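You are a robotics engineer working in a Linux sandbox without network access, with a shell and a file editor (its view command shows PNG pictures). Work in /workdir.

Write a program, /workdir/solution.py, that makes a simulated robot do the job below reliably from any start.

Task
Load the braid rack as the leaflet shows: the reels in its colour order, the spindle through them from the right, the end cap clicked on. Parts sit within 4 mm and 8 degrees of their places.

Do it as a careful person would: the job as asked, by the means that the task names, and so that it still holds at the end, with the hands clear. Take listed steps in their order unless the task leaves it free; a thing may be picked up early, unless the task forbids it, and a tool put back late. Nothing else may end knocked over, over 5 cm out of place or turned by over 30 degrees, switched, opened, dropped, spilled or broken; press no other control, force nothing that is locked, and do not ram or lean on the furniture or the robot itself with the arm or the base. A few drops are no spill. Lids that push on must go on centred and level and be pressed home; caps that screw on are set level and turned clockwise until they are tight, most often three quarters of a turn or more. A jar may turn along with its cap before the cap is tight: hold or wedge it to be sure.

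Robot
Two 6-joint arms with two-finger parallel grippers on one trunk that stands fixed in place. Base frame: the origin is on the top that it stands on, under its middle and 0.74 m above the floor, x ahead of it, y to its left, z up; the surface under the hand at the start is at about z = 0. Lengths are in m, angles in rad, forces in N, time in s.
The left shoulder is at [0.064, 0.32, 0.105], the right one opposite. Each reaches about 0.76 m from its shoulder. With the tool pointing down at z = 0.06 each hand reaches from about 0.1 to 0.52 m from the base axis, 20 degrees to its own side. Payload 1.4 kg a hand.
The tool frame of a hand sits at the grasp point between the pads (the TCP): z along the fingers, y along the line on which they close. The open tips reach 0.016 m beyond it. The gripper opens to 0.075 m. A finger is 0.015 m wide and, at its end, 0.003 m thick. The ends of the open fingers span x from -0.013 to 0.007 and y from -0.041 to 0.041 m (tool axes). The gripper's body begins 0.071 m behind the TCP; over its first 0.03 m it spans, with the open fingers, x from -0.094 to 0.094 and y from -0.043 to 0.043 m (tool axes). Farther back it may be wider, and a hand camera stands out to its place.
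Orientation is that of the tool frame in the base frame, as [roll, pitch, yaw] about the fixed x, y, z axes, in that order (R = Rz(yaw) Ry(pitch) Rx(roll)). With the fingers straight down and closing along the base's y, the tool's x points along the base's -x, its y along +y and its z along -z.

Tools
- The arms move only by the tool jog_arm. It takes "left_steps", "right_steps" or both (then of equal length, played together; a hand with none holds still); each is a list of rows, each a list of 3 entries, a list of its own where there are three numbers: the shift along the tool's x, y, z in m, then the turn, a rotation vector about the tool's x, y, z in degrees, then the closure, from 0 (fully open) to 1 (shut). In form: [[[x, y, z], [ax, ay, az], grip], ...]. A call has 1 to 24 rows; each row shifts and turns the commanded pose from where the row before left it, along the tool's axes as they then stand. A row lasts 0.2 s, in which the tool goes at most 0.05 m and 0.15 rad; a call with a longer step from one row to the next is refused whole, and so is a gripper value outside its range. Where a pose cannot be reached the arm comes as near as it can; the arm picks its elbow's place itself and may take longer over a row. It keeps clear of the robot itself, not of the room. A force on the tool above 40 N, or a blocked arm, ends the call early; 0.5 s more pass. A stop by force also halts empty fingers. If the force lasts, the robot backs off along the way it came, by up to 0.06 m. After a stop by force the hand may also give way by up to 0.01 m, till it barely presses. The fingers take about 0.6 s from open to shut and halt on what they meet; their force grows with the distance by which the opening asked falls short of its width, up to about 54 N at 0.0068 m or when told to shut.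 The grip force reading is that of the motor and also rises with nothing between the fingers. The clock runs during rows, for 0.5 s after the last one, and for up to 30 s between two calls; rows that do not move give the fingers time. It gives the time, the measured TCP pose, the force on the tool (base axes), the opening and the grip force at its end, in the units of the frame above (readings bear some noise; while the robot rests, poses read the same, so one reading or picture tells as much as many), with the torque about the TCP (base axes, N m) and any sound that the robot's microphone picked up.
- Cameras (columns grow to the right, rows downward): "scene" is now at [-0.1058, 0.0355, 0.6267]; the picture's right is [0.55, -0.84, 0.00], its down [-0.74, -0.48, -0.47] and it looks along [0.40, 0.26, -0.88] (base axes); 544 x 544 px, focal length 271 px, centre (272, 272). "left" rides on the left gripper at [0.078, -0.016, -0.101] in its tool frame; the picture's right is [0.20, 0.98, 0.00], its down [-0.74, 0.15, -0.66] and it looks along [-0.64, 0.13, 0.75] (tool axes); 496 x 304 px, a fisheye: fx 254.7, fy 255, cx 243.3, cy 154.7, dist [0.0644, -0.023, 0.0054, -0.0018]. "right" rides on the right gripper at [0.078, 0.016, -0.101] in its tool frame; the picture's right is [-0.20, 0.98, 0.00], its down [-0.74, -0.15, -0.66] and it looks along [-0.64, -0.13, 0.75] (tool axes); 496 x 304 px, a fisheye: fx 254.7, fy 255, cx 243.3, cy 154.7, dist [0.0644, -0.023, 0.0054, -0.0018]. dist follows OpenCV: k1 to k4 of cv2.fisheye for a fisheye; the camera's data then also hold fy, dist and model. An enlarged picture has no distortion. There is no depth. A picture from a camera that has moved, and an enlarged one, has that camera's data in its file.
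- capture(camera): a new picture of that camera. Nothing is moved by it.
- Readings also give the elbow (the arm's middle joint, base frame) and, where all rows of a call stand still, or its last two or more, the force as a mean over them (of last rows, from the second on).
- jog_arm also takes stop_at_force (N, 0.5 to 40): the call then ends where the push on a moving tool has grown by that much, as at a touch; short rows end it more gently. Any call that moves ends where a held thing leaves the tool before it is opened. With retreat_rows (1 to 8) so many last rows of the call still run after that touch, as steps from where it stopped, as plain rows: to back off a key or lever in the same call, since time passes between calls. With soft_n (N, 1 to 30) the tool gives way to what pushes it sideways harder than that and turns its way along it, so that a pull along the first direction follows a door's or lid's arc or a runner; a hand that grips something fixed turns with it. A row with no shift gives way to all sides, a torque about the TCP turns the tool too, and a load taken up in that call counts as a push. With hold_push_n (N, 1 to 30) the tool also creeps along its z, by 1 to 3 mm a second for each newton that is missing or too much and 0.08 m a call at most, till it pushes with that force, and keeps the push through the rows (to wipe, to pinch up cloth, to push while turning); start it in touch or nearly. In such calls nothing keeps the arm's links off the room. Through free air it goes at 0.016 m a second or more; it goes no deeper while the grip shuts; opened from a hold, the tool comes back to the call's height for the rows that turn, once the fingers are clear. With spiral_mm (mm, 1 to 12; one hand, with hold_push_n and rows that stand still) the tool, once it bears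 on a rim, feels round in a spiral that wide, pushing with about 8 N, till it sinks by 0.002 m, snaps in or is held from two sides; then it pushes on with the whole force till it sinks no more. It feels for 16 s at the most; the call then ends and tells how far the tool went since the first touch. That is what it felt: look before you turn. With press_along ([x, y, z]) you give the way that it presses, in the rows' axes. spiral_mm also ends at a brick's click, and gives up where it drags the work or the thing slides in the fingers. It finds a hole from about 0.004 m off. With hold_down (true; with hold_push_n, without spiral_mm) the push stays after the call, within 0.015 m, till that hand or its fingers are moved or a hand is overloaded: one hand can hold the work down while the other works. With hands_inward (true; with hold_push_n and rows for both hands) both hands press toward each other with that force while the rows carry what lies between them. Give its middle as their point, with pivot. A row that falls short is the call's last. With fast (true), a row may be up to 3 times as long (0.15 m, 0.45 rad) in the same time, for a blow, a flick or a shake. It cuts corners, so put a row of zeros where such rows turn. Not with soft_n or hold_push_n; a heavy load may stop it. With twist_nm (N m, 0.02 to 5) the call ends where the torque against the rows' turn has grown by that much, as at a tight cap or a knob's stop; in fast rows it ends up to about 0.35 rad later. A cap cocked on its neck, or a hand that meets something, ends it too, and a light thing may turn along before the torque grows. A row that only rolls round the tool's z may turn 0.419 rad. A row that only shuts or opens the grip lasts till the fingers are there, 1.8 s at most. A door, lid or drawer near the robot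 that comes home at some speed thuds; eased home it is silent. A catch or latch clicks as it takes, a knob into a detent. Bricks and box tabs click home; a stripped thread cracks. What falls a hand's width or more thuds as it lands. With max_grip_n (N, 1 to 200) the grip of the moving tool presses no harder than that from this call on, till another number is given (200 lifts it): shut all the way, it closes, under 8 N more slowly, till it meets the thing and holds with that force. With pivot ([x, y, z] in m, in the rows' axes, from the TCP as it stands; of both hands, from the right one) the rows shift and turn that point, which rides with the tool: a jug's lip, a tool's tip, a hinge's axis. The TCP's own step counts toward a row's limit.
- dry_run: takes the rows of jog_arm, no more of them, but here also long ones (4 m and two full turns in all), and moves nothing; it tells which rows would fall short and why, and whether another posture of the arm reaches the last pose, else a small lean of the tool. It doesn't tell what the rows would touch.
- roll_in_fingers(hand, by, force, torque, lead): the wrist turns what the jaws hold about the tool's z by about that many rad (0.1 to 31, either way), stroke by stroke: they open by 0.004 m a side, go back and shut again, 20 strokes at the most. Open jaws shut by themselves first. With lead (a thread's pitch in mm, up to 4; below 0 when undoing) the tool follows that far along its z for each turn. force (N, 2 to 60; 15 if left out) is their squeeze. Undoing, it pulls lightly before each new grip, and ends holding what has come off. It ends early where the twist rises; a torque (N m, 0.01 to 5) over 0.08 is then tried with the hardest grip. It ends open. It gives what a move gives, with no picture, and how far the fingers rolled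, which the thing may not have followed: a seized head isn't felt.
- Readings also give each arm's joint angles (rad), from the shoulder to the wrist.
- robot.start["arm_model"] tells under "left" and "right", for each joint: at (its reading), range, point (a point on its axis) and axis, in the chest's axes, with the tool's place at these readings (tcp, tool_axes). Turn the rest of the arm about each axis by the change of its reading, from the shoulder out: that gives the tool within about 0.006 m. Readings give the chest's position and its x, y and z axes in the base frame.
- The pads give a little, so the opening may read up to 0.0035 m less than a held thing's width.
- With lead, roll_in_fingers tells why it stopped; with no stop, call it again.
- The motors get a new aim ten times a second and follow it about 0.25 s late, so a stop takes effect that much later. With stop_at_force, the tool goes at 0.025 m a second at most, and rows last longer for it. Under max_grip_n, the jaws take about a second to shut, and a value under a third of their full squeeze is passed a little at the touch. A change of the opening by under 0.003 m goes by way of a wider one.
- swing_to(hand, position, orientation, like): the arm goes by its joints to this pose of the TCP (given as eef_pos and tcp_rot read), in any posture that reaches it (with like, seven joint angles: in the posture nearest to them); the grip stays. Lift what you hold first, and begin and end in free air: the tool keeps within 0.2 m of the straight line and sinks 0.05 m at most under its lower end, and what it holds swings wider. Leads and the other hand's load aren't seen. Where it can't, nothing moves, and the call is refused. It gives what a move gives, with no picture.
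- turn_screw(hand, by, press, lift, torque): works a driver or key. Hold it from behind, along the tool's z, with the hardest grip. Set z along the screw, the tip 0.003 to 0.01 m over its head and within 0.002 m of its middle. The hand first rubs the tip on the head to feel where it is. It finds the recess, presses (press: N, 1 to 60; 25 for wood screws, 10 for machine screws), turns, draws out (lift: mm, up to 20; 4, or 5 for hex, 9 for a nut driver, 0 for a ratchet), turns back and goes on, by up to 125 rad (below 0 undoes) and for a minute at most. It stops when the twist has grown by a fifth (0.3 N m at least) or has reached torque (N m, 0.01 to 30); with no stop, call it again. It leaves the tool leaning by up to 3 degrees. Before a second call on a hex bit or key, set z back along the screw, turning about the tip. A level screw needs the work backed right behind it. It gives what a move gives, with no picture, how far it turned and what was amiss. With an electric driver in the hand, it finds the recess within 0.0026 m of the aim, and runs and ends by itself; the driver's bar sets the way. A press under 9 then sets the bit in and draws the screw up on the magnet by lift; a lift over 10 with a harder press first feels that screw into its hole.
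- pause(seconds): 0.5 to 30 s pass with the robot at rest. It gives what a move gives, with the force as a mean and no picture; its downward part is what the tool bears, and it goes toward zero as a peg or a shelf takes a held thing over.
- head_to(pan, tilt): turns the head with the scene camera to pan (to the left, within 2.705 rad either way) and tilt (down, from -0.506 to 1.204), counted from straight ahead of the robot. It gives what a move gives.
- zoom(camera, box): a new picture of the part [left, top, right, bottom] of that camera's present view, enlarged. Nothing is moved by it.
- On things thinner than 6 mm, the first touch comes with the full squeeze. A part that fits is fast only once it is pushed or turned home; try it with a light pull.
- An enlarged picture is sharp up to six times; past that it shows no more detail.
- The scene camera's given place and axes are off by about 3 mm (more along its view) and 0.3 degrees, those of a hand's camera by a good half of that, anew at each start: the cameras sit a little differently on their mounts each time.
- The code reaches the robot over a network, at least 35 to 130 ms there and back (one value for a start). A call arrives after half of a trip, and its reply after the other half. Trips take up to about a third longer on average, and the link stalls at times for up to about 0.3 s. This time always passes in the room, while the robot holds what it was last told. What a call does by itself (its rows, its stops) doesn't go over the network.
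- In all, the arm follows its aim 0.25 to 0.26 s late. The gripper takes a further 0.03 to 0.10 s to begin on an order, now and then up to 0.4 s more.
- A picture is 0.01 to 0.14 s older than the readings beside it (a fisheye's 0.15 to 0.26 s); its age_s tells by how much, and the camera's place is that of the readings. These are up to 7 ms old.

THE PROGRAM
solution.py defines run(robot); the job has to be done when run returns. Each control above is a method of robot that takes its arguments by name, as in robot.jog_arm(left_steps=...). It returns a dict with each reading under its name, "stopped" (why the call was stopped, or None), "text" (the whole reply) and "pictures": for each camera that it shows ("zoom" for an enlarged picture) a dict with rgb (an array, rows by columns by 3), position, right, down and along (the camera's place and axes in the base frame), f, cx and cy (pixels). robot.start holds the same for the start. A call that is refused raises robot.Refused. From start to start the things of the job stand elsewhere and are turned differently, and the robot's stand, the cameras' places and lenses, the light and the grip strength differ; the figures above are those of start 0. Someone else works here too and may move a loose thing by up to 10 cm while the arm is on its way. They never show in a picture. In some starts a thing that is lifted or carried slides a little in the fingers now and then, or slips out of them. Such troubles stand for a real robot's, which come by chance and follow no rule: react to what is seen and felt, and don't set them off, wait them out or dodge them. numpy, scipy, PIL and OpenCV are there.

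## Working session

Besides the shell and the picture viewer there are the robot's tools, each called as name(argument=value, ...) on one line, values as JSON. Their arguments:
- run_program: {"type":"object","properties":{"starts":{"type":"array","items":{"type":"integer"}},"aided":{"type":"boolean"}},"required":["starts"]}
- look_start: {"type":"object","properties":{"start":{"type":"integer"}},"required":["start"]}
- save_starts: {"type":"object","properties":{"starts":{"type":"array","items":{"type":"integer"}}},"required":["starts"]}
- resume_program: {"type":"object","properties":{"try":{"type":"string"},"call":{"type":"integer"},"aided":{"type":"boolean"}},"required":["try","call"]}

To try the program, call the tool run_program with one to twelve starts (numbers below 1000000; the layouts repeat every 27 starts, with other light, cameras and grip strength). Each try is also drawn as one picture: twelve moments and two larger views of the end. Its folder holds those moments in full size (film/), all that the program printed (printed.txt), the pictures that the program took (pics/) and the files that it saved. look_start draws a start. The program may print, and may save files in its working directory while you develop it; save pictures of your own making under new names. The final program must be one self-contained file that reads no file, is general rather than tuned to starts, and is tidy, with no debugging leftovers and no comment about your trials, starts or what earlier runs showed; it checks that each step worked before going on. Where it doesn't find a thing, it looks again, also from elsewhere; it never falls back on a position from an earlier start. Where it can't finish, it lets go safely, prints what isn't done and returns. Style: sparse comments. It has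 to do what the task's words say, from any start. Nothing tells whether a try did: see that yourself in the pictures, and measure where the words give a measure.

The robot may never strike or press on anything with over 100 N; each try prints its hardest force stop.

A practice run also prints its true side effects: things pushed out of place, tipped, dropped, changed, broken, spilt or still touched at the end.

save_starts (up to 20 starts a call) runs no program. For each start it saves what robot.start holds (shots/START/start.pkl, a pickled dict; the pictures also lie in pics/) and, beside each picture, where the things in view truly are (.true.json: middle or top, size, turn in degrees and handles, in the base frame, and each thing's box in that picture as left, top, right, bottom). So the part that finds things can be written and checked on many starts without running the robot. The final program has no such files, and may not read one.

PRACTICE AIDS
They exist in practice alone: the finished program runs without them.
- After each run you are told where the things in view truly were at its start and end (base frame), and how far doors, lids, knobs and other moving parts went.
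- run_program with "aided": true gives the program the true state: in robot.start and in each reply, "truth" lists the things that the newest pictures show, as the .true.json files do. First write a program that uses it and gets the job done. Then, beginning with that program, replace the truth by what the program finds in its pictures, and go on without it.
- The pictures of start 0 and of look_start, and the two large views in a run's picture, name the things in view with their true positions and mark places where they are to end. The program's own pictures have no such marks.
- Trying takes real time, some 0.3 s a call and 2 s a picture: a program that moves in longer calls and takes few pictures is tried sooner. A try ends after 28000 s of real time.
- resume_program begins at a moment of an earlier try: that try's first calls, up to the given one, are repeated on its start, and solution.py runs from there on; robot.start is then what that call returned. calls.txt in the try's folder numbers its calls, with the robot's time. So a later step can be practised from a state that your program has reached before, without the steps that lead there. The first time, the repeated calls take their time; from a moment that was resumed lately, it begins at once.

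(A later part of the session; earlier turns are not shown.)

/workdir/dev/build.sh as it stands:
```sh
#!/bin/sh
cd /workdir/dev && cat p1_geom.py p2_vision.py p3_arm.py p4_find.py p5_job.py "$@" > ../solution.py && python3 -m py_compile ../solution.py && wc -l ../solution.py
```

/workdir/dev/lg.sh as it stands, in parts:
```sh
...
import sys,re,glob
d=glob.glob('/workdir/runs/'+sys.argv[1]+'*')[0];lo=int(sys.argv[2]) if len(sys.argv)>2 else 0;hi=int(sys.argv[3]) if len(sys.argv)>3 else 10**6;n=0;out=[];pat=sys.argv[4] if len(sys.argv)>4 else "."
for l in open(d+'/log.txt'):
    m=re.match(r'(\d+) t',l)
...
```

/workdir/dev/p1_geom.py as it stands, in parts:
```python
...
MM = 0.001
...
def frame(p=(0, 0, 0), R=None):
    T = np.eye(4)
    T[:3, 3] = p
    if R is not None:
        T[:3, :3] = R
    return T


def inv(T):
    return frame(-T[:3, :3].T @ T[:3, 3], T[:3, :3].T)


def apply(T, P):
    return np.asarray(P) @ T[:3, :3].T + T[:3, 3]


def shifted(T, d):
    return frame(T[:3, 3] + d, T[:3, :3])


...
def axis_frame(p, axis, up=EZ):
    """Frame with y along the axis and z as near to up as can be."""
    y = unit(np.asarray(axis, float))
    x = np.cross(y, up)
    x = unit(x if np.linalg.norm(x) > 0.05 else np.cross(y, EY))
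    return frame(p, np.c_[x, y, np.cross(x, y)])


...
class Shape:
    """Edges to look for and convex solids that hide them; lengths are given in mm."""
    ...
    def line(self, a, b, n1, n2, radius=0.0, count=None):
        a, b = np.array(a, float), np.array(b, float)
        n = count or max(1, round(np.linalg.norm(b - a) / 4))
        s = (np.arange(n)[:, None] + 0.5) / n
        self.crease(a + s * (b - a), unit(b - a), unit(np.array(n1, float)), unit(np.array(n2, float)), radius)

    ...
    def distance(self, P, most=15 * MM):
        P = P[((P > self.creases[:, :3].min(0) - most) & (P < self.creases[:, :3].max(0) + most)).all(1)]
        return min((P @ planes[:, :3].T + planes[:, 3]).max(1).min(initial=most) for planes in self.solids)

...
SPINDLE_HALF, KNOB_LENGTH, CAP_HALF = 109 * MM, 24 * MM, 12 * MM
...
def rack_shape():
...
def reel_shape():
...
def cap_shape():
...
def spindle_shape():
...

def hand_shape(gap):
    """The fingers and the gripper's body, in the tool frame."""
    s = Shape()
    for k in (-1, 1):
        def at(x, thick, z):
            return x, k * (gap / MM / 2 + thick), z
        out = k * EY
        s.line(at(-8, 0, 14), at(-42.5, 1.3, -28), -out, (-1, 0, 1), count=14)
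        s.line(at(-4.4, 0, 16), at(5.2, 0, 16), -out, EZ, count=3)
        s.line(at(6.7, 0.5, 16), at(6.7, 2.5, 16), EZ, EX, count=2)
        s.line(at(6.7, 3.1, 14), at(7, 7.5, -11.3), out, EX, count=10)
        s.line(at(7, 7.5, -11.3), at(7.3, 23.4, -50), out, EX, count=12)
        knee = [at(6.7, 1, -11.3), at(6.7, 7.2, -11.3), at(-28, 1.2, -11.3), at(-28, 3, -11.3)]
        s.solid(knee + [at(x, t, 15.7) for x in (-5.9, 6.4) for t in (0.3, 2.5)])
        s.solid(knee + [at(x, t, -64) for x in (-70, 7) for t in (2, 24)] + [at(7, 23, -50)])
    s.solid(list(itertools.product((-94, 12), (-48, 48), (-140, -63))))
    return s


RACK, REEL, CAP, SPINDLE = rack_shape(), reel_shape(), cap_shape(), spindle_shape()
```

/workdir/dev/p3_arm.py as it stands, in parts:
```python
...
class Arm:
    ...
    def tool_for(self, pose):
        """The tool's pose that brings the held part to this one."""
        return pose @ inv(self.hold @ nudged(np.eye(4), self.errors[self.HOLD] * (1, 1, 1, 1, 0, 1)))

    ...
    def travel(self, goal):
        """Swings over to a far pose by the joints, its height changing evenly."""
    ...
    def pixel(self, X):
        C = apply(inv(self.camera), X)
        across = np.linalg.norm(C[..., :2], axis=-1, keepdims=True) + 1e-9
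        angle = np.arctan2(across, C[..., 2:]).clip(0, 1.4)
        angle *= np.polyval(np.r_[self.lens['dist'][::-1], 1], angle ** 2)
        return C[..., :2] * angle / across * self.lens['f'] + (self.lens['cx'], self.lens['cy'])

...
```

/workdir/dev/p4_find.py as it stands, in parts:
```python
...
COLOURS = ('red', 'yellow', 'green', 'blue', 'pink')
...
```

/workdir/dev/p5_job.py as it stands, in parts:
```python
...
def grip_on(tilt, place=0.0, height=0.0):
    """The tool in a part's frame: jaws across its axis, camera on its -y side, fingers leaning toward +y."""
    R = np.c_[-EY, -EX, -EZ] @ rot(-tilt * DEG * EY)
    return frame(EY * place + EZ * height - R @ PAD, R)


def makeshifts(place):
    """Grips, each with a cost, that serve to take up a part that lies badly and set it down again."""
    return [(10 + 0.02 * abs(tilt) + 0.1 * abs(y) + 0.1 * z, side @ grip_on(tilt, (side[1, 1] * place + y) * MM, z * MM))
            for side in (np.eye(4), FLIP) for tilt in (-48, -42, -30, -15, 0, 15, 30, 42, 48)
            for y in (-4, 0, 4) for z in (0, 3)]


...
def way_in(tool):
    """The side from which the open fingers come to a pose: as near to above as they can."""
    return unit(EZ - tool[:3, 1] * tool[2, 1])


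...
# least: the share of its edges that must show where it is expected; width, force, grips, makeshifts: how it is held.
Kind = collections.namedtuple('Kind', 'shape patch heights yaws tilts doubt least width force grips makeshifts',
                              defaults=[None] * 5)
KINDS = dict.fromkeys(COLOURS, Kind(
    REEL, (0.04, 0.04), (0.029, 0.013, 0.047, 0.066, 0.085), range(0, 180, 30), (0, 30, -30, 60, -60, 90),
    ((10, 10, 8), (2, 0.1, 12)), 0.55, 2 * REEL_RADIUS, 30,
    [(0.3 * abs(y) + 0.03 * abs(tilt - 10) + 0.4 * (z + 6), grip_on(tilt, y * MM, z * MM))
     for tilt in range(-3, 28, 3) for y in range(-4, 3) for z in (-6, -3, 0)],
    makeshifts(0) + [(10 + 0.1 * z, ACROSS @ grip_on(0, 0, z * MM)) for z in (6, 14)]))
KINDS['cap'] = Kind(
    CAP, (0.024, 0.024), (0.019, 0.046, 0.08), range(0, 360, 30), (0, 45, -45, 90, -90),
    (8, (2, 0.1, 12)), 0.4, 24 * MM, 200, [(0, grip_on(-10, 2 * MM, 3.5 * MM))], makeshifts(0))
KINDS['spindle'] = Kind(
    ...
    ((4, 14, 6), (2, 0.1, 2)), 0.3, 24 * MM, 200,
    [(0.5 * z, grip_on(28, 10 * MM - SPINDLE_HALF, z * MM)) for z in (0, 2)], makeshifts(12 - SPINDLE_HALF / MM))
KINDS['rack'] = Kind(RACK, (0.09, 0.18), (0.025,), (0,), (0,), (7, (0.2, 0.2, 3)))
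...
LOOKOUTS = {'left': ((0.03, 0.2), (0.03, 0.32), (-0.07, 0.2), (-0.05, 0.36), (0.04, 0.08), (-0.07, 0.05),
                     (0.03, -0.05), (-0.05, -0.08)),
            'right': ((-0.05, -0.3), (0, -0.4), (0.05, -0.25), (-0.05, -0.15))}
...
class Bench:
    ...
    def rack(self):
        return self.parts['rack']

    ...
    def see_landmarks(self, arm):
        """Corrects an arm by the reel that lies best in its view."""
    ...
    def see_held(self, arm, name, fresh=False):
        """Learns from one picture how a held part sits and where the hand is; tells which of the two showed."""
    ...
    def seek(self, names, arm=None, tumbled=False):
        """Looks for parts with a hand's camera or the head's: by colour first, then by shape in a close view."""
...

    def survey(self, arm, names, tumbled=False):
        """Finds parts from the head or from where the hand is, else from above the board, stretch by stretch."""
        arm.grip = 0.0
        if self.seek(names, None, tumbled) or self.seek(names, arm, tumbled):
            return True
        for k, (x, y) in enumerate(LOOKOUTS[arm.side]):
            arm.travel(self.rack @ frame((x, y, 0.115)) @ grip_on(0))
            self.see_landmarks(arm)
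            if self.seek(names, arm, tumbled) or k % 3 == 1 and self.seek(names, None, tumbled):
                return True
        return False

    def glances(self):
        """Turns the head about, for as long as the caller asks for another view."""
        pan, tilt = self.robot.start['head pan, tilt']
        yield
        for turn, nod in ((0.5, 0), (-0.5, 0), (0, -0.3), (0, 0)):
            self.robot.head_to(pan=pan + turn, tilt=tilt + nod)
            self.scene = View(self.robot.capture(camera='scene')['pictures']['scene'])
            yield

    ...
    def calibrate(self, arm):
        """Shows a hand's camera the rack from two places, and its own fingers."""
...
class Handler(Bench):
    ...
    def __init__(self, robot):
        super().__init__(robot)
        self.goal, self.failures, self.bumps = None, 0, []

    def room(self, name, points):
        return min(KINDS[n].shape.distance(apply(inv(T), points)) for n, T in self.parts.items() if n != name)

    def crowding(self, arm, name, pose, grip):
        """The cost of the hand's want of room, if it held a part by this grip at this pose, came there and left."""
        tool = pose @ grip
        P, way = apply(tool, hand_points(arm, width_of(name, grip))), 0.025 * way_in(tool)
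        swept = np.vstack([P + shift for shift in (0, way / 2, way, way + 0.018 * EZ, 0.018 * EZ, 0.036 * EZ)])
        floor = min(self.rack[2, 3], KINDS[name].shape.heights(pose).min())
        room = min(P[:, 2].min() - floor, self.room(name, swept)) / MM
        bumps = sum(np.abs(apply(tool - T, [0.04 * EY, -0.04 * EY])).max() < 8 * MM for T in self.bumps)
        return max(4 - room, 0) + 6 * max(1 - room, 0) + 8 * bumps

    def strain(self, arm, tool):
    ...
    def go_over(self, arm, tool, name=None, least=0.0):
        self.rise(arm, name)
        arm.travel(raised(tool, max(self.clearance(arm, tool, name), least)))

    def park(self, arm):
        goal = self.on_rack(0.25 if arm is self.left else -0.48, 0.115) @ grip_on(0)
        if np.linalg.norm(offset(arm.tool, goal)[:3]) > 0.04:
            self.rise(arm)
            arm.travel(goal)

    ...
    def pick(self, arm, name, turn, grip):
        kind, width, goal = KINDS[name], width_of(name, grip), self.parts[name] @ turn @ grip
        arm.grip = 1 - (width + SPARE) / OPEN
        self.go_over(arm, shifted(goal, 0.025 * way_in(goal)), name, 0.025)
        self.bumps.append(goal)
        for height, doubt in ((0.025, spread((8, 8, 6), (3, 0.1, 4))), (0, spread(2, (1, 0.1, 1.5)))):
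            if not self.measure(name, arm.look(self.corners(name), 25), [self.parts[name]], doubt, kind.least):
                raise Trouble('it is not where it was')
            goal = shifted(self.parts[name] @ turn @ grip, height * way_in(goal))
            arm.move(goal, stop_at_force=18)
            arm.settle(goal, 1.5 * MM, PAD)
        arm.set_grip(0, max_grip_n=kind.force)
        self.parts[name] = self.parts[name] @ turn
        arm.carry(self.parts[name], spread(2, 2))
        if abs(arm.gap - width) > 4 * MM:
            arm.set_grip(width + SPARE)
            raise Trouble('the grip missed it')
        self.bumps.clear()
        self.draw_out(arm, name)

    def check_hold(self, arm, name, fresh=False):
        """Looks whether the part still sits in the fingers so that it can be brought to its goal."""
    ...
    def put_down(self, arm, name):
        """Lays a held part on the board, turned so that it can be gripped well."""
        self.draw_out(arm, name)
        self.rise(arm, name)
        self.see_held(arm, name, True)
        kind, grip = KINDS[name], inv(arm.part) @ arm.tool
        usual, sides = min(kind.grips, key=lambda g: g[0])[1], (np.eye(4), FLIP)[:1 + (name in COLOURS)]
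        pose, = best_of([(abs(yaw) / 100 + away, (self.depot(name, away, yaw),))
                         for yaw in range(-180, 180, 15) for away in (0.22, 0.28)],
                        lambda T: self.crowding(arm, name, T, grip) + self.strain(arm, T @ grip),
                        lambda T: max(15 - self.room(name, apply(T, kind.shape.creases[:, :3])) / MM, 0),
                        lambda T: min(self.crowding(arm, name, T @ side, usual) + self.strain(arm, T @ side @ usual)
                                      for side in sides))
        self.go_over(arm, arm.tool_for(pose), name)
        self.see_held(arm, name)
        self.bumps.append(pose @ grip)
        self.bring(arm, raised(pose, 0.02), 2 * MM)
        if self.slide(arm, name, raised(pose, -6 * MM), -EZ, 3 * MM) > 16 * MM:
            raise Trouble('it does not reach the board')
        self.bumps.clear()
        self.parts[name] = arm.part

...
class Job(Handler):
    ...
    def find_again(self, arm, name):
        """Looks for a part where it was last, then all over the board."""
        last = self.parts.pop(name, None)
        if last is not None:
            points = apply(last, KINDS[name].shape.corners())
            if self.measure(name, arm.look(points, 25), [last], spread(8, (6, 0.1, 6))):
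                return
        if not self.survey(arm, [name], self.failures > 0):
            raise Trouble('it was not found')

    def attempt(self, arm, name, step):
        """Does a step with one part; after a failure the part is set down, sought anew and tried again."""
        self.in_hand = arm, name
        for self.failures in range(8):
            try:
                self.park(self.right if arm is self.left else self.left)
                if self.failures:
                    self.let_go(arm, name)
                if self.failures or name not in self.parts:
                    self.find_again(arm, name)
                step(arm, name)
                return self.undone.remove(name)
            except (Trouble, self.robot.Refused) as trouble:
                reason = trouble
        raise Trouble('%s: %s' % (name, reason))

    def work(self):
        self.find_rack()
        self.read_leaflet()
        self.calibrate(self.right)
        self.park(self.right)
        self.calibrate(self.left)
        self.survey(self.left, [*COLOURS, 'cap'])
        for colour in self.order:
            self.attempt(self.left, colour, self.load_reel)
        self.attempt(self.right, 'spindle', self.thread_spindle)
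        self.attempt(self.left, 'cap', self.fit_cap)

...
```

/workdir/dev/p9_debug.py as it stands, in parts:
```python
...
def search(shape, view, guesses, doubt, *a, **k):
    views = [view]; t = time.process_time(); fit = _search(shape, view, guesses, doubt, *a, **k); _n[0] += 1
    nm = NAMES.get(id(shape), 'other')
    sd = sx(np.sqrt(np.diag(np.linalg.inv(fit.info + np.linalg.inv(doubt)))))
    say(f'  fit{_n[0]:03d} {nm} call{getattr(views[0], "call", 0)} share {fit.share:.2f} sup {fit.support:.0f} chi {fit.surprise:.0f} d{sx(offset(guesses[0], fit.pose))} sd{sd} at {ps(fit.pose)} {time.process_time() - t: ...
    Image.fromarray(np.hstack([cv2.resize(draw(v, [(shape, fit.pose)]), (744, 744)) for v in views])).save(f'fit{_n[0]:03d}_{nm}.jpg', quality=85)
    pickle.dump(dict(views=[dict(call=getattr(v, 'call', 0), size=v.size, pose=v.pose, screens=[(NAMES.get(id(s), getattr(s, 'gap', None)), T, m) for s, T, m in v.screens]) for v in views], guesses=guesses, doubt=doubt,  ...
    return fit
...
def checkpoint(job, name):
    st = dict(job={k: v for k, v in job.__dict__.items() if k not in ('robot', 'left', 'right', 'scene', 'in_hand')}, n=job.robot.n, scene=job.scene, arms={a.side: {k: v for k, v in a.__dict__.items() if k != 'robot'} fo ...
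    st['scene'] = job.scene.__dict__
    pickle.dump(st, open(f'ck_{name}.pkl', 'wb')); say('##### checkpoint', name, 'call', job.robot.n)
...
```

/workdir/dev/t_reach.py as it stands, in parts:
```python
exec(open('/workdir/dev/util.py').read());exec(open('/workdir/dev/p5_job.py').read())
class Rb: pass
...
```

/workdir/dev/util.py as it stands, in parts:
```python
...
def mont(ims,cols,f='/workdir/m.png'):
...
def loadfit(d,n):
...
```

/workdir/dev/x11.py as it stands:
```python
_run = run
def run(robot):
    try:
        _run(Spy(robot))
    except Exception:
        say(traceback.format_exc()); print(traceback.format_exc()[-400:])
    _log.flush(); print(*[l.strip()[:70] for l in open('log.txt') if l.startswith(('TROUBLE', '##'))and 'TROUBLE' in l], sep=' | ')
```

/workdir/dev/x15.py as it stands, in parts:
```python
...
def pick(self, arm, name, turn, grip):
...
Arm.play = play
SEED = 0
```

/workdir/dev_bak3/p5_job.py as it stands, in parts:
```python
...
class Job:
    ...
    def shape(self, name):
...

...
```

run_program(starts=[101,105], aided=true)

```text
start 101: the program ran to its end; ended at 1143 s after 569 calls; force stops 0; side effects: none; picture: runs/032_start101/film.png
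truly, at the start (base frame, m): braid reel middle [0.289, 0.475, 0.041], turned 145.0 degrees; braid reel middle [0.289, 0.64, 0.041], turned 145.0 degrees; braid reel middle [0.289, 0.42, 0.041], turned 145.0 degrees; braid reel middle [0.289, 0.585, 0.041], turned 145.0 degrees; braid reel middle [0.289, 0.53, 0.041], turned 145.0 degrees; steel spindle middle [0.154, 0.025, 0.037], turned -83.0 degrees; end cap middle [0.154, 0.45, 0.033], turned 90.0 degrees; fabric bolt middle [0.414, -0.31, 0.02], turned -89.0 degrees; fabric bolt middle [0.414, 0.81, 0.02], turned -91.0 degrees; braid board middle [0.239, 0.25, 0.02], turned -90.0 degrees; braid rack middle [0.259, 0.25, 0.046], turned -90.0 degrees
truly, at the end (base frame, m): braid reel middle [0.26, 0.314, 0.057], turned 0.0 degrees; braid reel middle [0.26, 0.283, 0.057], turned -180.0 degrees; braid reel middle [0.26, 0.252, 0.058], turned 0.0 degrees; braid reel middle [0.26, 0.22, 0.057], turned 0.0 degrees; braid reel middle [0.26, 0.189, 0.057], turned 0.0 degrees; steel spindle middle [0.26, 0.246, 0.057], turned 0.0 degrees; end cap middle [0.26, 0.354, 0.057], turned 179.0 degrees; fabric bolt middle [0.414, -0.31, 0.02], turned -89.0 degrees; braid rack middle [0.26, 0.251, 0.046], turned -90.0 degrees; braid board middle [0.239, 0.25, 0.02], turned -90.0 degrees; fabric bolt middle [0.414, 0.81, 0.02], turned -91.0 degrees; braid leaflet middle [0.572, 0.26, 0.133], turned -95.0 degrees
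TROUBLE dropped on purpose play<travel<go_over<fetch | TROUBLE it lies badly fetch<load_reel<attempt<attempt | TROUBLE it does not reach the board put_down<let_go<attempt<attempt | TROUBLE it does not reach the board put_down<let_go<attempt<attempt | TROUBLE it does not reach the board put_down<let_go<attempt<attempt | TROUBLE it does not reach the board put_down<let_go<attempt<attempt | TROUBLE it does not reach the board put_down<let_go<attempt<attempt | TROUBLE dropped on purpose play<travel<go_over<fetch | TROUBLE dropped on purpose play<travel<go_over<fetch | TROUBLE dropped on purpose play<travel<go_over<fetch | TROUBLE dropped on purpose play<travel<go_over<fetch | TROUBLE dropped on purpose play<travel<go_over<fetch | TROUBLE dropped on purpose play<move<bring<approach

start 105: the program ran to its end; ended at 644 s after 314 calls; force stops 0; side effects: none; picture: runs/032_start105/film.png
truly, at the start (base frame, m): braid reel middle [0.289, 0.475, 0.041], turned 145.0 degrees; braid reel middle [0.289, 0.64, 0.041], turned 145.0 degrees; braid reel middle [0.289, 0.42, 0.041], turned 145.0 degrees; braid reel middle [0.289, 0.585, 0.041], turned 145.0 degrees; braid reel middle [0.289, 0.53, 0.041], turned 145.0 degrees; steel spindle middle [0.154, 0.025, 0.037], turned -83.0 degrees; end cap middle [0.154, 0.45, 0.033], turned 90.0 degrees; fabric bolt middle [0.414, -0.31, 0.02], turned -89.0 degrees; fabric bolt middle [0.414, 0.81, 0.02], turned -91.0 degrees; braid board middle [0.239, 0.25, 0.02], turned -90.0 degrees; braid rack middle [0.259, 0.25, 0.046], turned -90.0 degrees
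truly, at the end (base frame, m): braid reel middle [0.259, 0.313, 0.057], turned 180.0 degrees; braid reel middle [0.259, 0.282, 0.057], turned 180.0 degrees; braid reel middle [0.259, 0.251, 0.057], turned 180.0 degrees; braid reel middle [0.259, 0.22, 0.057], turned 180.0 degrees; braid reel middle [0.261, -0.028, 0.039], turned 151.0 degrees; steel spindle middle [0.154, 0.025, 0.037], turned -78.0 degrees; end cap middle [0.154, 0.45, 0.033], turned 92.0 degrees; fabric bolt middle [0.414, -0.31, 0.02], turned -89.0 degrees; braid rack middle [0.259, 0.251, 0.046], turned -90.0 degrees; braid board middle [0.239, 0.25, 0.02], turned -90.0 degrees; fabric bolt middle [0.414, 0.81, 0.02], turned -91.0 degrees; braid leaflet middle [0.542, 0.254, 0.133], turned -81.0 degrees
Not done: pink reel, spindle, cap (pink: a move ended early: out of reach)
TROUBLE dropped on purpose play<travel<go_over<fetch | TROUBLE dropped on purpose play<travel<go_over<fetch | TROUBLE dropped on purpose play<travel<go_over<fetch | TROUBLE dropped on purpose play<move<rise<go_over | TROUBLE dropped on purpose play<travel<go_over<fetch | TROUBLE it is not where it was pick<pick<pick<fetch | TROUBLE a move ended early: stopped in row 4 (left hand): the force on | TROUBLE it lies badly fetch<load_reel<attempt<attempt | TROUBLE a move ended early: out of reach follow<play<play<play | TROUBLE a move ended early: out of reach follow<play<play<play | TROUBLE a move ended early: out of reach follow<play<play<play | TROUBLE a move ended early: out of reach follow<play<play<play | TROUBLE pink: a move ended early: out of reach attempt<attempt<work
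```

```bash
cd /workdir; cat > dev/sg.sh <<'E'
#!/bin/sh
# sg.sh RUN from_line to_line [regex]: terse log with line numbers
python3 - "$@" <<'P'
import sys,re,glob
d=glob.glob('/workdir/runs/'+sys.argv[1]+'*')[0];lo,hi=int(sys.argv[2]),int(sys.argv[3]);pat=sys.argv[4] if len(sys.argv)>4 else '.';out=[]
if pat=='s':pat='PICK|DROPPED|TROUBLE|####|!! .*reach'
for i,l in enumerate(open(d+'/log.txt')):
    if not lo<=i<=hi or not re.search(pat,l) or 'settled True' in l:continue
    if 'truth' in l[:9]:
        l=re.sub(r"\('braid reel', \(0.289, [0-9.]+, 0.041\)[^)]*\)|\('braid reel', \(0.2(59|6), [0-9.]+, 0.05[78]\)[^)]*\)|\('end cap', \(0.154, 0.45, 0.033\)[^)]*\)|\('steel spindle', \(0.154, 0.025, 0.037\)[^)]*\)|\('braid rack[^)]*\)[^)]*\)",'',l).replace('braid ','').replace("'",'')
        if '(' not in l:continue
    l=re.sub(r' sd\[[^]]*\]| gf [0-9.]+| t[0-9.]+(?= [lr] )| chi \d+|<(attempt|work|<lambda>|play|pick(?=<pick)|check_hold(?=<check))| \{.*\}|(?<=\])\[[^]]*\](?= F)','',l)
    if 'fit' in l[:6]:l=re.sub(r' [0-9.]+s [a-z_<>]*$','',l.rstrip())
    l=re.sub(r'\.(?=[ \]])','',re.sub(' +',' ',l).replace('[ ','[').replace(' ]',']')).replace('play<','').replace('a move ended early: ','')
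    out.append(f'{i}:'+l.strip()[:150])
print('\n'.join(out[:60]));len(out)>60 and print('...',len(out))
P
E
chmod +x dev/sg.sh; dev/sg.sh 032_start101 0 200 'PICK|DROPPED|TROUBLE|PLAN|put_down|truth' | head -50
```

```text
45:PLAN base 3.7 of 4582 in 0.5s grip [0 -4 -3] z [0 40.7 -91.4] y [-100 0 0] [0.0, 0.0, 0.0]
46:PICK red [281.4 476.9 40.9] ax[0.4 0.2] tool z [-0.3 41 -91.2] y [-100 -0.7 -0]
60:DROPPED at [253.9 298.6 129.8]
61:TROUBLE dropped on purpose travel<go_over<fetch
64:truth 54 (reel, (0.294, 0.376, 0.029), 64.0, 170)
71:PLAN base 12.1 of 1458 in 7.7s grip [-0 -4 0] z [0 74.3 -66.9] y [100 -0 0] [5.0, 0.0, 0.0]
72:PICK red [286.8 375 29.7] ax[152.7 80] tool z [26.6 -51.6 -81.4] y [94.8 29.4 12.3]
83:TROUBLE it lies badly fetch<load_reel
85:68 l move<rise<put_down tcp[284.9 388.8 125.9] lag[-0.8 -0.8 1.5] F[-0.6 -1 -0.5] gap 53.0
86:truth 69 (reel, (0.289, 0.421, 0.042), 0, 92) (reel, (0.296, 0.377, 0.118), 64.0, 170)
87:fit049 reel call69 share 0.90 sup 119 d[1.5 -0.1 -1.4 -0.7 0 -0.5] at [288.3 381.7 115.9] ax[-28.4 -79.5]
88:fit050 rack call69 share 0.77 sup 321 d[-2.8 1.1 -0.6 0.4 0.5 0.2] at [251 254.1 9.1] ax[0.4 0.3]
89:PLAN base 0.8 of 48 in 0.8s grip [253.5 35.3 45.5] z [-0.1 0.1 100] y [86.4 50.4 0.1] [0.0, 0.0, 0.0]
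90:70 l travel<go_over<put_down tcp[244 28.4 132.8] lag[2.4 0.1 1.7] F[0.8 1.1 -0.7] gap 53.0
91:truth 71 (reel, (0.255, 0.029, 0.12), 0, 90)
92:fit051 reel call71 share 0.87 sup 115 d[0.2 0.2 -0.3 0.2 -0 -0.1] at [251.6 33 123.2] ax[-59.8 -1.3]
93:fit052 rack call71 share 0.78 sup 390 d[0.1 -2.1 1.7 -1 0.5 0.2] at [254 251 11.5] ax[0.5 -1.1]
94:72 l move<bring<put_down tcp[243.3 30.8 69.4] lag[3 -2.2 -2.7] F[-3 -0.9 5.6] gap 53.0
97:TROUBLE it does not reach the board put_down<let_go
99:75 l move<rise<put_down tcp[243.8 29.5 131.9] lag[0.1 0.6 3.4] F[-0.1 0.8 -0.7] gap 53.0
100:truth 76 (reel, (0.258, 0.031, 0.124), 0, 90) (reel, (0.289, 0.421, 0.042), 0, 91) (steel spindle, (0.154, 0.025, 0.038), 0, 90)
101:fit053 reel call76 share 0.88 sup 118 d[0 0.1 -0.3 -0 -0 -0] at [251.6 34 122.1] ax[-59.9 -0.8]
102:fit054 rack call76 share 0.78 sup 394 d[-2.5 0.4 0.4 -0 0.3 -0.1] at [251.3 253.5 10.1] ax[0.2 -0.1]
103:PLAN base 1.0 of 48 in 1.0s grip [254.1 35.5 45.5] z [-0.1 0.1 100] y [96.5 26.3 0.1] [0.0, 0.0, 0.0]
104:77 l travel<go_over<put_down tcp[244.5 33.9 132.6] lag[1.6 -1.9 3.7] F[-0.2 -1.4 0.4] gap 53.3
105:truth 78 (reel, (0.257, 0.032, 0.124), 0, 91)
106:fit055 reel call78 share 0.90 sup 119 d[-0.1 -0 0 -0 -0 0] at [253.1 36.5 122.8] ax[-74 -0.9]
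107:fit056 rack call78 share 0.78 sup 419 d[1.7 -2.6 -1 -0.4 -0.1 -0.2] at [255.5 250.5 8.7] ax[0.1 -0.5]
108:79 l move<bring<put_down tcp[244.9 32.9 74.5] lag[1.2 -3 -8.1] F[-4.9 3.3 15.2] gap 53.0
110:80 l slide<put_down<let_go tcp[244.9 32.7 74.8] lag[1.2 -2.8 -5.4] F[-2.9 4.3 8.7] gap 53.0
111:TROUBLE it does not reach the board put_down<let_go
113:82 l move<rise<put_down tcp[245 30.3 133.9] lag[-0.1 1.3 2.5] F[-0.2 0.6 -0.8] gap 53.0
114:truth 83 (reel, (0.258, 0.029, 0.126), 0, 90)
115:fit057 reel call83 share 0.90 sup 119 d[0 -0 0 -0 0 0] at [253.9 32.8 124.4] ax[-74.7 0.6]
116:fit058 rack call83 share 0.78 sup 411 d[-1.2 1.8 1.5 0.1 0.1 0.3] at [252.7 254.9 11.2] ax[0.6 0.1]
117:PLAN base 1.0 of 48 in 1.0s grip [254.4 -24.5 45.6] z [-0.1 0.1 100] y [96.5 26.3 0.1] [0.0, 0.0, 0.0]
118:84 l travel<go_over<put_down tcp[248 -31 137] lag[-0.8 1.9 -0.6] F[0.9 3.9 0.2] gap 53.0
119:truth 85 (reel, (0.26, -0.03, 0.129), 0, 90)
120:fit059 reel call85 share 0.90 sup 120 d[0 -0 0 -0 0 0] at [256.9 -28.7 127.5] ax[-75.5 0.6]
121:fit060 rack call85 share 0.79 sup 298 d[1.4 -0.1 1.8 0.4 -0.1 -0.2] at [255.2 253 11.5] ax[0.1 0.3]
122:86 l move<bring<put_down tcp[247.2 -27.2 71.1] lag[-1 -1.6 -4.8] F[-0.6 0.4 5.3] gap 53.0
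126:89 l slide<put_down<let_go tcp[246.5 -27.3 70.5] lag[-1.4 -5 -5.8] F[0 3.1 4.6] gap 53.0
127:TROUBLE it does not reach the board put_down<let_go
129:91 l move<rise<put_down tcp[244.7 -28.2 130.4] lag[2 0.5 5.7] F[-0.1 -0.9 -1.3] gap 53.0
130:truth 92 (reel, (0.257, -0.028, 0.122), 0, 90)
131:fit061 reel call92 share 0.90 sup 119 d[-0 0 -0 -0 0 -0] at [253.5 -25.8 120.8] ax[-75.2 0]
132:fit062 rack call92 share 0.78 sup 300 d[1.8 -0.2 1.4 0.1 -0.2 -0.2] at [255.7 252.9 11.2] ax[0.1 0]
133:PLAN base 1.1 of 48 in 1.1s grip [254.8 35.6 45.5] z [-0.1 0.1 100] y [100 0.5 0.1] [0.0, 0.0, 0.0]
135:94 l travel<go_over<put_down tcp[243.3 33.7 132.4] lag[1.4 0 2.7] F[-0.2 -2.3 -1] gap 53.0
136:truth 95 (reel, (0.256, 0.03, 0.125), 0, 91)
```

```bash
cd /workdir; dev/sg.sh 032_start101 137 2000 s | cut -c1-110; dev/sg.sh 032_start105 0 2000 s | cut -c1-190
```

```text
141:TROUBLE it does not reach the board put_down<let_go
155:TROUBLE it does not reach the board put_down<let_go
186:PICK red [254.3 -29.9 39] ax[136.1 1.1] tool z [-32.7 -34 -88.2] y [72 -69.4 -0]
247:##### checkpoint yellow call 163
249:PICK yellow [279.3 643.5 42.4] ax[0.8 0.7] tool z [-0.6 41.8 -90.9] y [-100 -1.4 -0]
262:DROPPED at [270.4 290 123.2]
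263:TROUBLE dropped on purpose travel<go_over<fetch
272:PICK yellow [431.3 325.1 28.4] ax[-1 0.4] tool z [0.8 41.2 -91.1] y [-100 1.8 0]
336:##### checkpoint green call 218
338:PICK green [281 421.5 41.9] ax[0.3 0.1] tool z [-0.2 31.1 -95.1] y [-100 -0.5 -0]
352:DROPPED at [275.7 282.7 127.6]
353:TROUBLE dropped on purpose travel<go_over<fetch
364:PICK green [404.1 450.3 25.2] ax[64.1 0.1] tool z [27.7 -13.4 -95.2] y [43.6 90 -0]
432:##### checkpoint blue call 280
434:PICK blue [279.1 586.2 42] ax[0.7 0.2] tool z [-0.2 16 -98.7] y [-100 -1.2 -0]
449:DROPPED at [311.6 279 126.3]
450:TROUBLE dropped on purpose travel<go_over<fetch
459:PICK blue [325.5 316.6 38.2] ax[-1 -0.1] tool z [-25.8 -15.4 -95.4] y [96.6 -1.8 -25.9]
524:##### checkpoint pink call 336
526:PICK pink [281.3 532 40.7] ax[0 0.6] tool z [-0 1 -100] y [-100 -0.1 -0]
540:DROPPED at [301.1 497.3 132]
541:TROUBLE dropped on purpose travel<go_over<fetch
548:PICK pink [281.2 537.2 41.2] ax[-0.1 0.4] tool z [0 0.8 -100] y [-100 0.2 0]
611:##### checkpoint spindle call 385
616:PICK spindle [150.9 25.9 34.2] ax[0.6 0.5] tool z [-0.5 47.7 -87.9] y [-100 -1 0]
630:DROPPED at [219.3 -70.5 117]
631:TROUBLE dropped on purpose travel<go_over<fetch
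640:PICK spindle [190.5 31.7 15.2] ax[1 0.2] tool z [-0.8 47.3 -88.1] y [-100 -1.8 0]
762:##### checkpoint cap call 478
765:PICK cap [144.4 452.3 29.9] ax[0.8 0.3] tool z [0.2 -16.8 -98.6] y [-100 -1.4 0]
800:DROPPED at [251.9 386 68.7]
801:TROUBLE dropped on purpose move<bring<approach
819:PICK cap [250.5 383.5 18.8] ax[-0.7 -0.2] tool z [-0.2 -17.8 -98.4] y [-100 1.2 -0]
44:##### checkpoint red call 38
46:PICK red [284 473.1 41.1] ax[0.3 0] tool z [-0.2 40.7 -91.4] y [-100 -0.5 -0]
60:DROPPED at [291.5 437.1 125.7]
61:TROUBLE dropped on purpose travel<go_over<fetch
68:PICK red [284 475.9 40.5] ax[0.8 0.3] tool z [-0.6 45.8 -88.9] y [-100 -1.4 0]
127:##### checkpoint yellow call 87
129:PICK yellow [281.3 638.8 44] ax[1.2 1] tool z [-0.9 42.3 -90.6] y [-100 -2.2 0]
143:DROPPED at [311.2 591.6 125.2]
144:TROUBLE dropped on purpose travel<go_over<fetch
151:PICK yellow [287 640.3 45.4] ax[0.6 1.1] tool z [-0.5 42.5 -90.5] y [-100 -1.1 0]
211:##### checkpoint green call 137
213:PICK green [284.1 418.2 41.4] ax[0.3 -0.1] tool z [-0.2 35.7 -93.4] y [-100 -0.5 0]
226:DROPPED at [286.1 306.2 125.6]
227:TROUBLE dropped on purpose travel<go_over<fetch
236:PICK green [295.7 376.2 37.7] ax[-2.7 -0.1] tool z [1.7 35.6 -93.4] y [-99.9 4.7 -0]
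300:##### checkpoint blue call 189
302:PICK blue [281.6 582.2 43] ax[1 0.6] tool z [-0.4 21.7 -97.6] y [-100 -1.7 -0]
314:DROPPED at [290.3 575.8 128.3]
315:TROUBLE dropped on purpose move<rise<go_over
322:PICK blue [288.3 593.7 43.4] ax[-1.6 0.3] tool z [0.6 21.4 -97.7] y [-100 2.8 0]
383:##### checkpoint pink call 238
385:PICK pink [283.3 527.3 41.7] ax[0.2 0] tool z [-0 5.3 -99.9] y [-100 -0.3 -0]
399:DROPPED at [295.8 231.4 129]
400:TROUBLE dropped on purpose travel<go_over<fetch
409:PICK pink [384.8 225.6 24.1] ax[-30.3 89.8] tool z [-17.4 -64.8 -74.1] y [-96.6 25.9 0.1]
413:TROUBLE it is not where it was pick<pick<fetch
418:PICK pink [392.8 226.1 16.6] ax[169.7 85.7] tool z [-10.9 -60.2 -79.1] y [-98.4 17.8 -0]
423:TROUBLE stopped in row 4 (left hand): the force on the tool changed by as much as was asked; the commanded pose now lies on the row's line, as far alo
430:PICK pink [392.8 225.9 17.8] ax[157.4 84.4] tool z [28.4 68.2 -67.4] y [-92.3 38.5 -0]
444:TROUBLE it lies badly fetch<load_reel
472:PICK pink [257.9 -33.3 46.1] ax[-29.4 -1.1] tool z [-3.5 -6.2 -99.7] y [87.1 -49.1 0]
473:!! 297 None ['left hand out of reach, approached as far as the arm can: row 1 (row 1: the arm would meet the other arm; short by 0.002 m and 0.07 rad)
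474:TROUBLE out of reach follow
481:PICK pink [256.3 -29.8 46] ax[-28.8 -1.5] tool z [-3.8 -6.8 -99.7] y [87.6 -48.2 0]
482:!! 302 None ['left hand out of reach, approached as far as the arm can: row 1 (row 1: the arm would meet the other arm; short by 0.004 m and 0.14 rad)
483:TROUBLE out of reach follow
489:PICK pink [256.4 -29.9 46] ax[-28.8 -1.5] tool z [-3.8 -6.9 -99.7] y [87.7 -48.1 0]
490:!! 306 None ['left hand out of reach, approached as far as the arm can: row 1 (row 1: the arm would meet the other arm; short by 0.004 m and 0.14 rad)
491:TROUBLE out of reach follow
497:PICK pink [256.5 -29.8 46] ax[-28.8 -1.5] tool z [-3.8 -6.9 -99.7] y [87.7 -48.1 0]
498:!! 310 None ['left hand out of reach, approached as far as the arm can: row 1 (row 1: the arm would meet the other arm; short by 0.004 m and 0.14 rad)
499:TROUBLE out of reach follow
501:TROUBLE pink: out of reach attempt
```

```bash
cd /workdir; grep -n 'fit.*\(cap\|spindle\) .*\(seek\|pick\)' runs/030_start100/log.txt | cut -c1-60 | head; grep -n 'fit.*reel .*seek' runs/030_start100/log.txt | cut -c1-60 | tail -4
cat > /tmp/t2.py <<'E'
exec(open('/workdir/dev/util.py').read())
import re
L=open('/workdir/runs/030_start100/log.txt').read()
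def n_of(pat,k): return int(re.findall(r'fit(\d+) '+pat,L)[k])
def boxes(v,T,bs,scale=1.5):
    im=cv2.resize((255*(v.rgb/255.)**.7).astype(np.uint8),None,fx=scale*496/v.size,fy=scale*496/v.size,interpolation=cv2.INTER_CUBIC);k=scale*496/v.size
    T=axis_frame(T[:3,3],T[:3,1])
    for b in bs:
        C=np.array(list(itertools.product(*b)),float);uv=v.pixel(apply(T,C*MM))*k
        for i in range(8):
            for j in range(i):
                if (C[i]!=C[j]).sum()==1: cv2.line(im,tuple(uv[i].round().astype(int).tolist()),tuple(uv[j].round().astype(int).tolist()),(255,0,255),1,cv2.LINE_AA)
    return im
ims=[]
p,vs=loadfit('030_start100',n_of('reel .*pick',1));ims.append(boxes(vs[0],p['pose'],[((k*16,k*24),(-30,30),(-29,-20)) for k in(-1,1)]))
p,vs=loadfit('030_start100',n_of('cap .*pick',1));ims.append(boxes(vs[0],p['pose'],[((-16,16),(-8,8),(-21,-8))]))
p,vs=loadfit('030_start100',n_of('spindle .*seek',1));ims.append(boxes(vs[0],p['pose'],[((-18,18),(y-5,y+5),(-25,3)) for y in (-55,60)]))
mont(ims,3)
E
python3 /tmp/t2.py
```

```text
22:  fit017 cap call23 share 0.39 sup 43 chi 3 d[-4.9 -7.6 -
23:  fit018 cap call23 share 0.23 sup 20 chi 0 d[-0.2 -0.1 -
24:  fit019 cap call24 share 0.40 sup 28 chi 1 d[ -8.   -2.4
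25:  fit020 cap call24 share 0.41 sup 30 chi 0 d[ 0.1 -0.2  
26:  fit021 cap call25 share 0.25 sup 26 chi 2 d[  -3.2   -0
27:  fit022 cap call25 share 0.25 sup 25 chi 0 d[ 0.1 -0.1  
28:  fit023 cap call27 share 0.16 sup 7 chi 4 d[  8.2 -13.2 
29:  fit024 cap call27 share 0.11 sup 5 chi 0 d[-0.1 -0.1  0
30:  fit025 cap call28 share 0.55 sup 21 chi 14 d[ 14.3  24.
31:  fit026 cap call28 share 0.48 sup 18 chi 0 d[-0.1  0.  -
36:  fit030 reel call33 share 0.85 sup 102 chi 1 d[ 9.2  0.6
37:  fit031 reel call33 share 0.83 sup 99 chi 0 d[-0.  -0.  
42:  fit035 reel call38 share 0.83 sup 114 chi 3 d[17.1  3. 
43:  fit036 reel call38 share 0.77 sup 105 chi 0 d[-0.  -0.2
```

View /workdir/m.png

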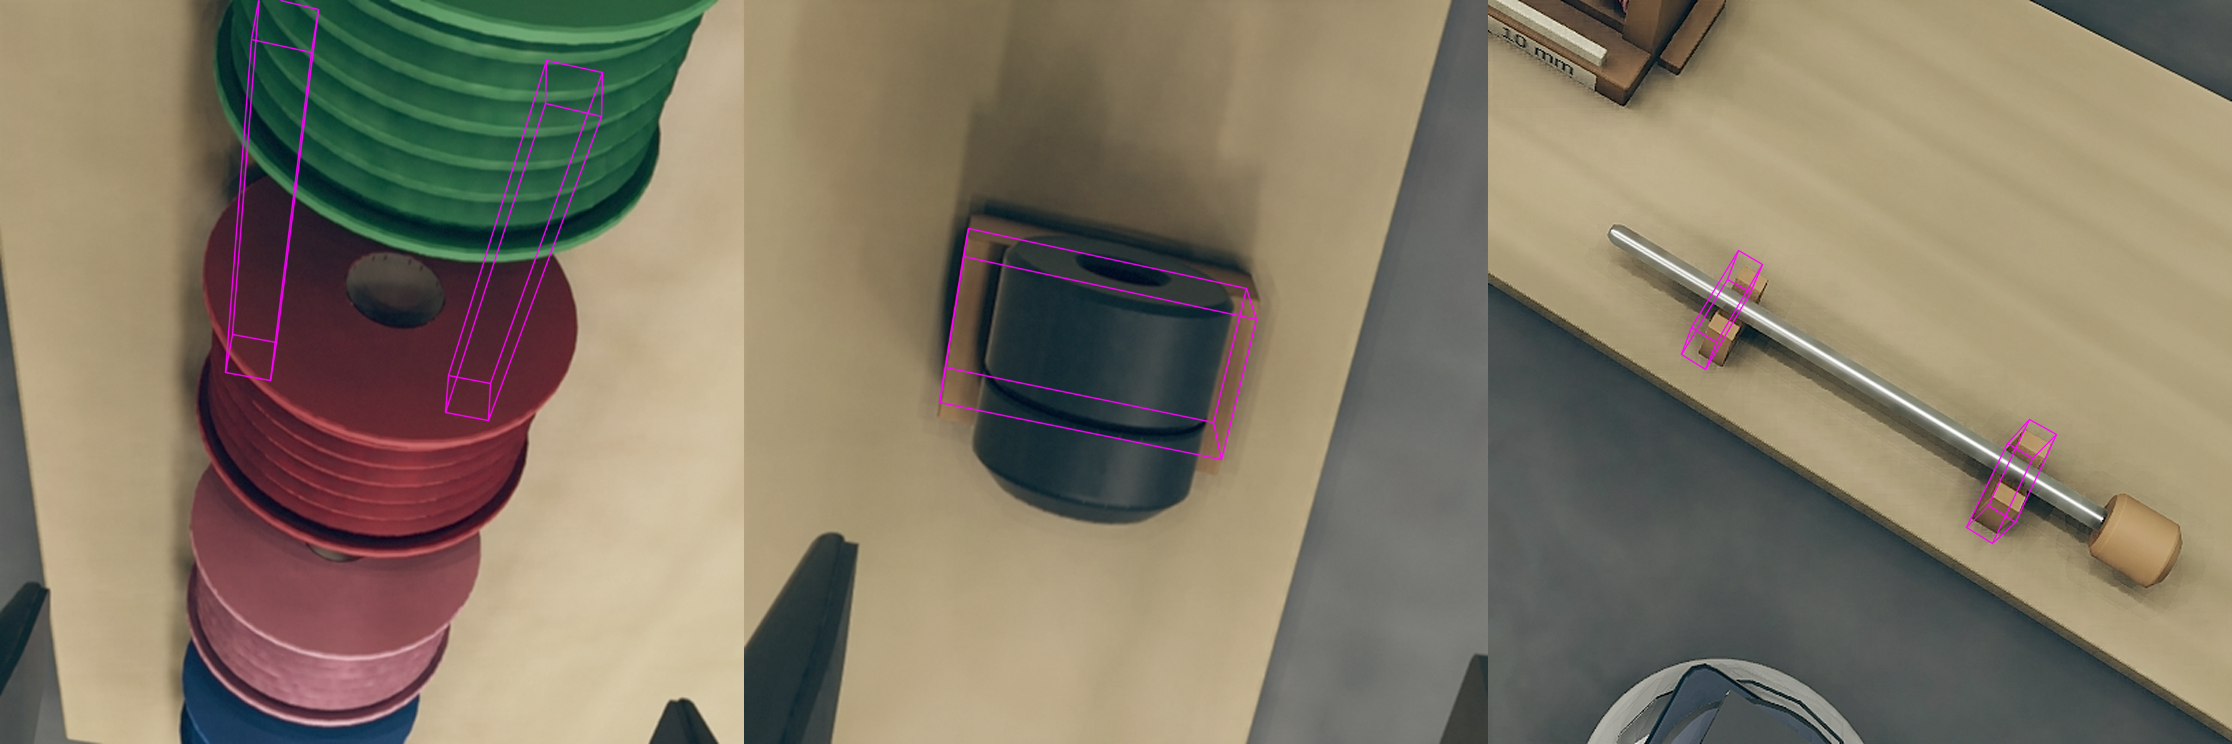

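```bash
cd /workdir; python3 - <<'E'
def rep(a,b):
    global s
    assert s.count(a)==1,(a,s.count(a)); s=s.replace(a,b)
def between(a,b,new):
    global s
    i=s.index(a); j=s.index(b,i); s=s[:i]+new+s[j:]
p='dev/p1_geom.py'; s=open(p).read()
rep("""def hand_shape(gap):""",'''def blocks(*boxes):
    s = Shape()
    for box in boxes:
        s.box(*box)
    return s


def hand_shape(gap):''')
rep("""RACK, REEL, CAP, SPINDLE = rack_shape(), reel_shape(), cap_shape(), spindle_shape()
""","""RACK, REEL, CAP, SPINDLE = rack_shape(), reel_shape(), cap_shape(), spindle_shape()

# What the parts are laid out on, in their frames.
RAILS = blocks(*(((16 * k, 24 * k), (-28, 28), (-29, -21)) for k in (-1, 1)))
CAP_REST = blocks(((-16, 16), (-10, 10), (-21, -8)))
SPINDLE_RESTS = blocks(*(((-16, 16), (50 * k, 60 * k), (-25, 3)) for k in (-1, 1)))
""")
open(p,'w').write(s)
p='dev/p5_job.py'; s=open(p).read()
rep("width force grips makeshifts',\n                              defaults=[None] * 5)","width force grips makeshifts rest',\n                              defaults=[None] * 6)")
rep("for z in (6, 14)]))","for z in (6, 14)], RAILS))")
rep("[(0, grip_on(-10, 2 * MM, 3.5 * MM))], makeshifts(0))","\n    [(1.2 * z, grip_on(-10, 2 * MM, z * MM)) for z in (0, 2, 3.5)], makeshifts(0), CAP_REST)")
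s=s.replace("200, \n","200,\n")
rep("""    [(0.5 * z, grip_on(28, 10 * MM - SPINDLE_HALF, z * MM)) for z in (0, 2)], makeshifts(12 - SPINDLE_HALF / MM))""",
"""    [(0.5 * (z + 4), grip_on(28, 10 * MM - SPINDLE_HALF, z * MM)) for z in (-4, -2, 0, 2)],
    makeshifts(12 - SPINDLE_HALF / MM), SPINDLE_RESTS)""")
between("    def survey(","    def glances(",'''    def survey(self, arm, names, tumbled=False, by_head=True):
        """Finds parts from the head or from where the hand is, else from above the board, stretch by stretch."""
        arm.grip = 0.0
        if by_head and self.seek(names, None, tumbled) or self.seek(names, arm, tumbled):
            return True
        for k, (x, y) in enumerate(LOOKOUTS[arm.side]):
            arm.travel(self.rack @ frame((x, y, 0.115)) @ grip_on(0))
            self.see_landmarks(arm)
            if self.seek(names, arm, tumbled) or by_head and k % 3 == 1 and self.seek(names, None, tumbled):
                return True
        return False

''')
rep("self.goal, self.failures, self.bumps = None, 0, []","self.goal, self.failures, self.bumps, self.rests = None, 0, [], []")
rep("""        return min(KINDS[n].shape.distance(apply(inv(T), points)) for n, T in self.parts.items() if n != name)
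""","""        others = [(KINDS[n].shape, T) for n, T in self.parts.items() if n != name]
        return min(shape.distance(apply(inv(T), points)) for shape, T in others + self.rests)
""")
rep("""        return max(4 - room, 0) + 6 * max(1 - room, 0) + 8 * bumps
""","""        toward_leaflet = apply(inv(self.rack), P)[:, 0].max() - 0.2
        return max(4 - room, 0) + 6 * max(1 - room, 0) + 8 * bumps + 100 * max(toward_leaflet, 0)
""")
rep("else -0.48, 0.115)","else -0.62, 0.115)")
rep("""        self.go_over(arm, shifted(goal, 0.025 * way_in(goal)), name, 0.025)
        self.bumps.append(goal)
""","""        self.bumps.append(goal)
        self.go_over(arm, shifted(goal, 0.025 * way_in(goal)), name, 0.025)
""")
rep("""        self.go_over(arm, arm.tool_for(pose), name)
        self.see_held(arm, name)
        self.bumps.append(pose @ grip)
""","""        self.bumps.append(pose @ grip)
        self.go_over(arm, arm.tool_for(pose), name)
        self.see_held(arm, name)
""")
rep("if not self.survey(arm, [name], self.failures > 0):","if not self.survey(arm, [name], self.failures > 0, self.failures % 3 < 2):")
rep("for self.failures in range(8):","for self.failures in range(10):")
rep("""        self.calibrate(self.right)
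        self.park(self.right)
        self.calibrate(self.left)
        self.survey(self.left, [*COLOURS, 'cap'])
""","""        self.calibrate(self.right)
        self.survey(self.right, ['spindle'])
        self.park(self.right)
        self.calibrate(self.left)
        self.survey(self.left, [*COLOURS, 'cap'])
        self.rests = [(KINDS[n].rest, axis_frame(T[:3, 3], T[:3, 1])) for n, T in self.parts.items() if n != 'rack']
""")
open(p,'w').write(s)
p='dev/p9_debug.py'; s=open(p).read()
rep("'scene', 'in_hand')}","'scene', 'in_hand')}")
open(p,'w').write(s)
E
sed -i 's/^SEED = 0/SEED = 1/' dev/x15.py; dev/build.sh p9_debug.py x15.py x11.py
```

```text
1553 ../solution.py
```

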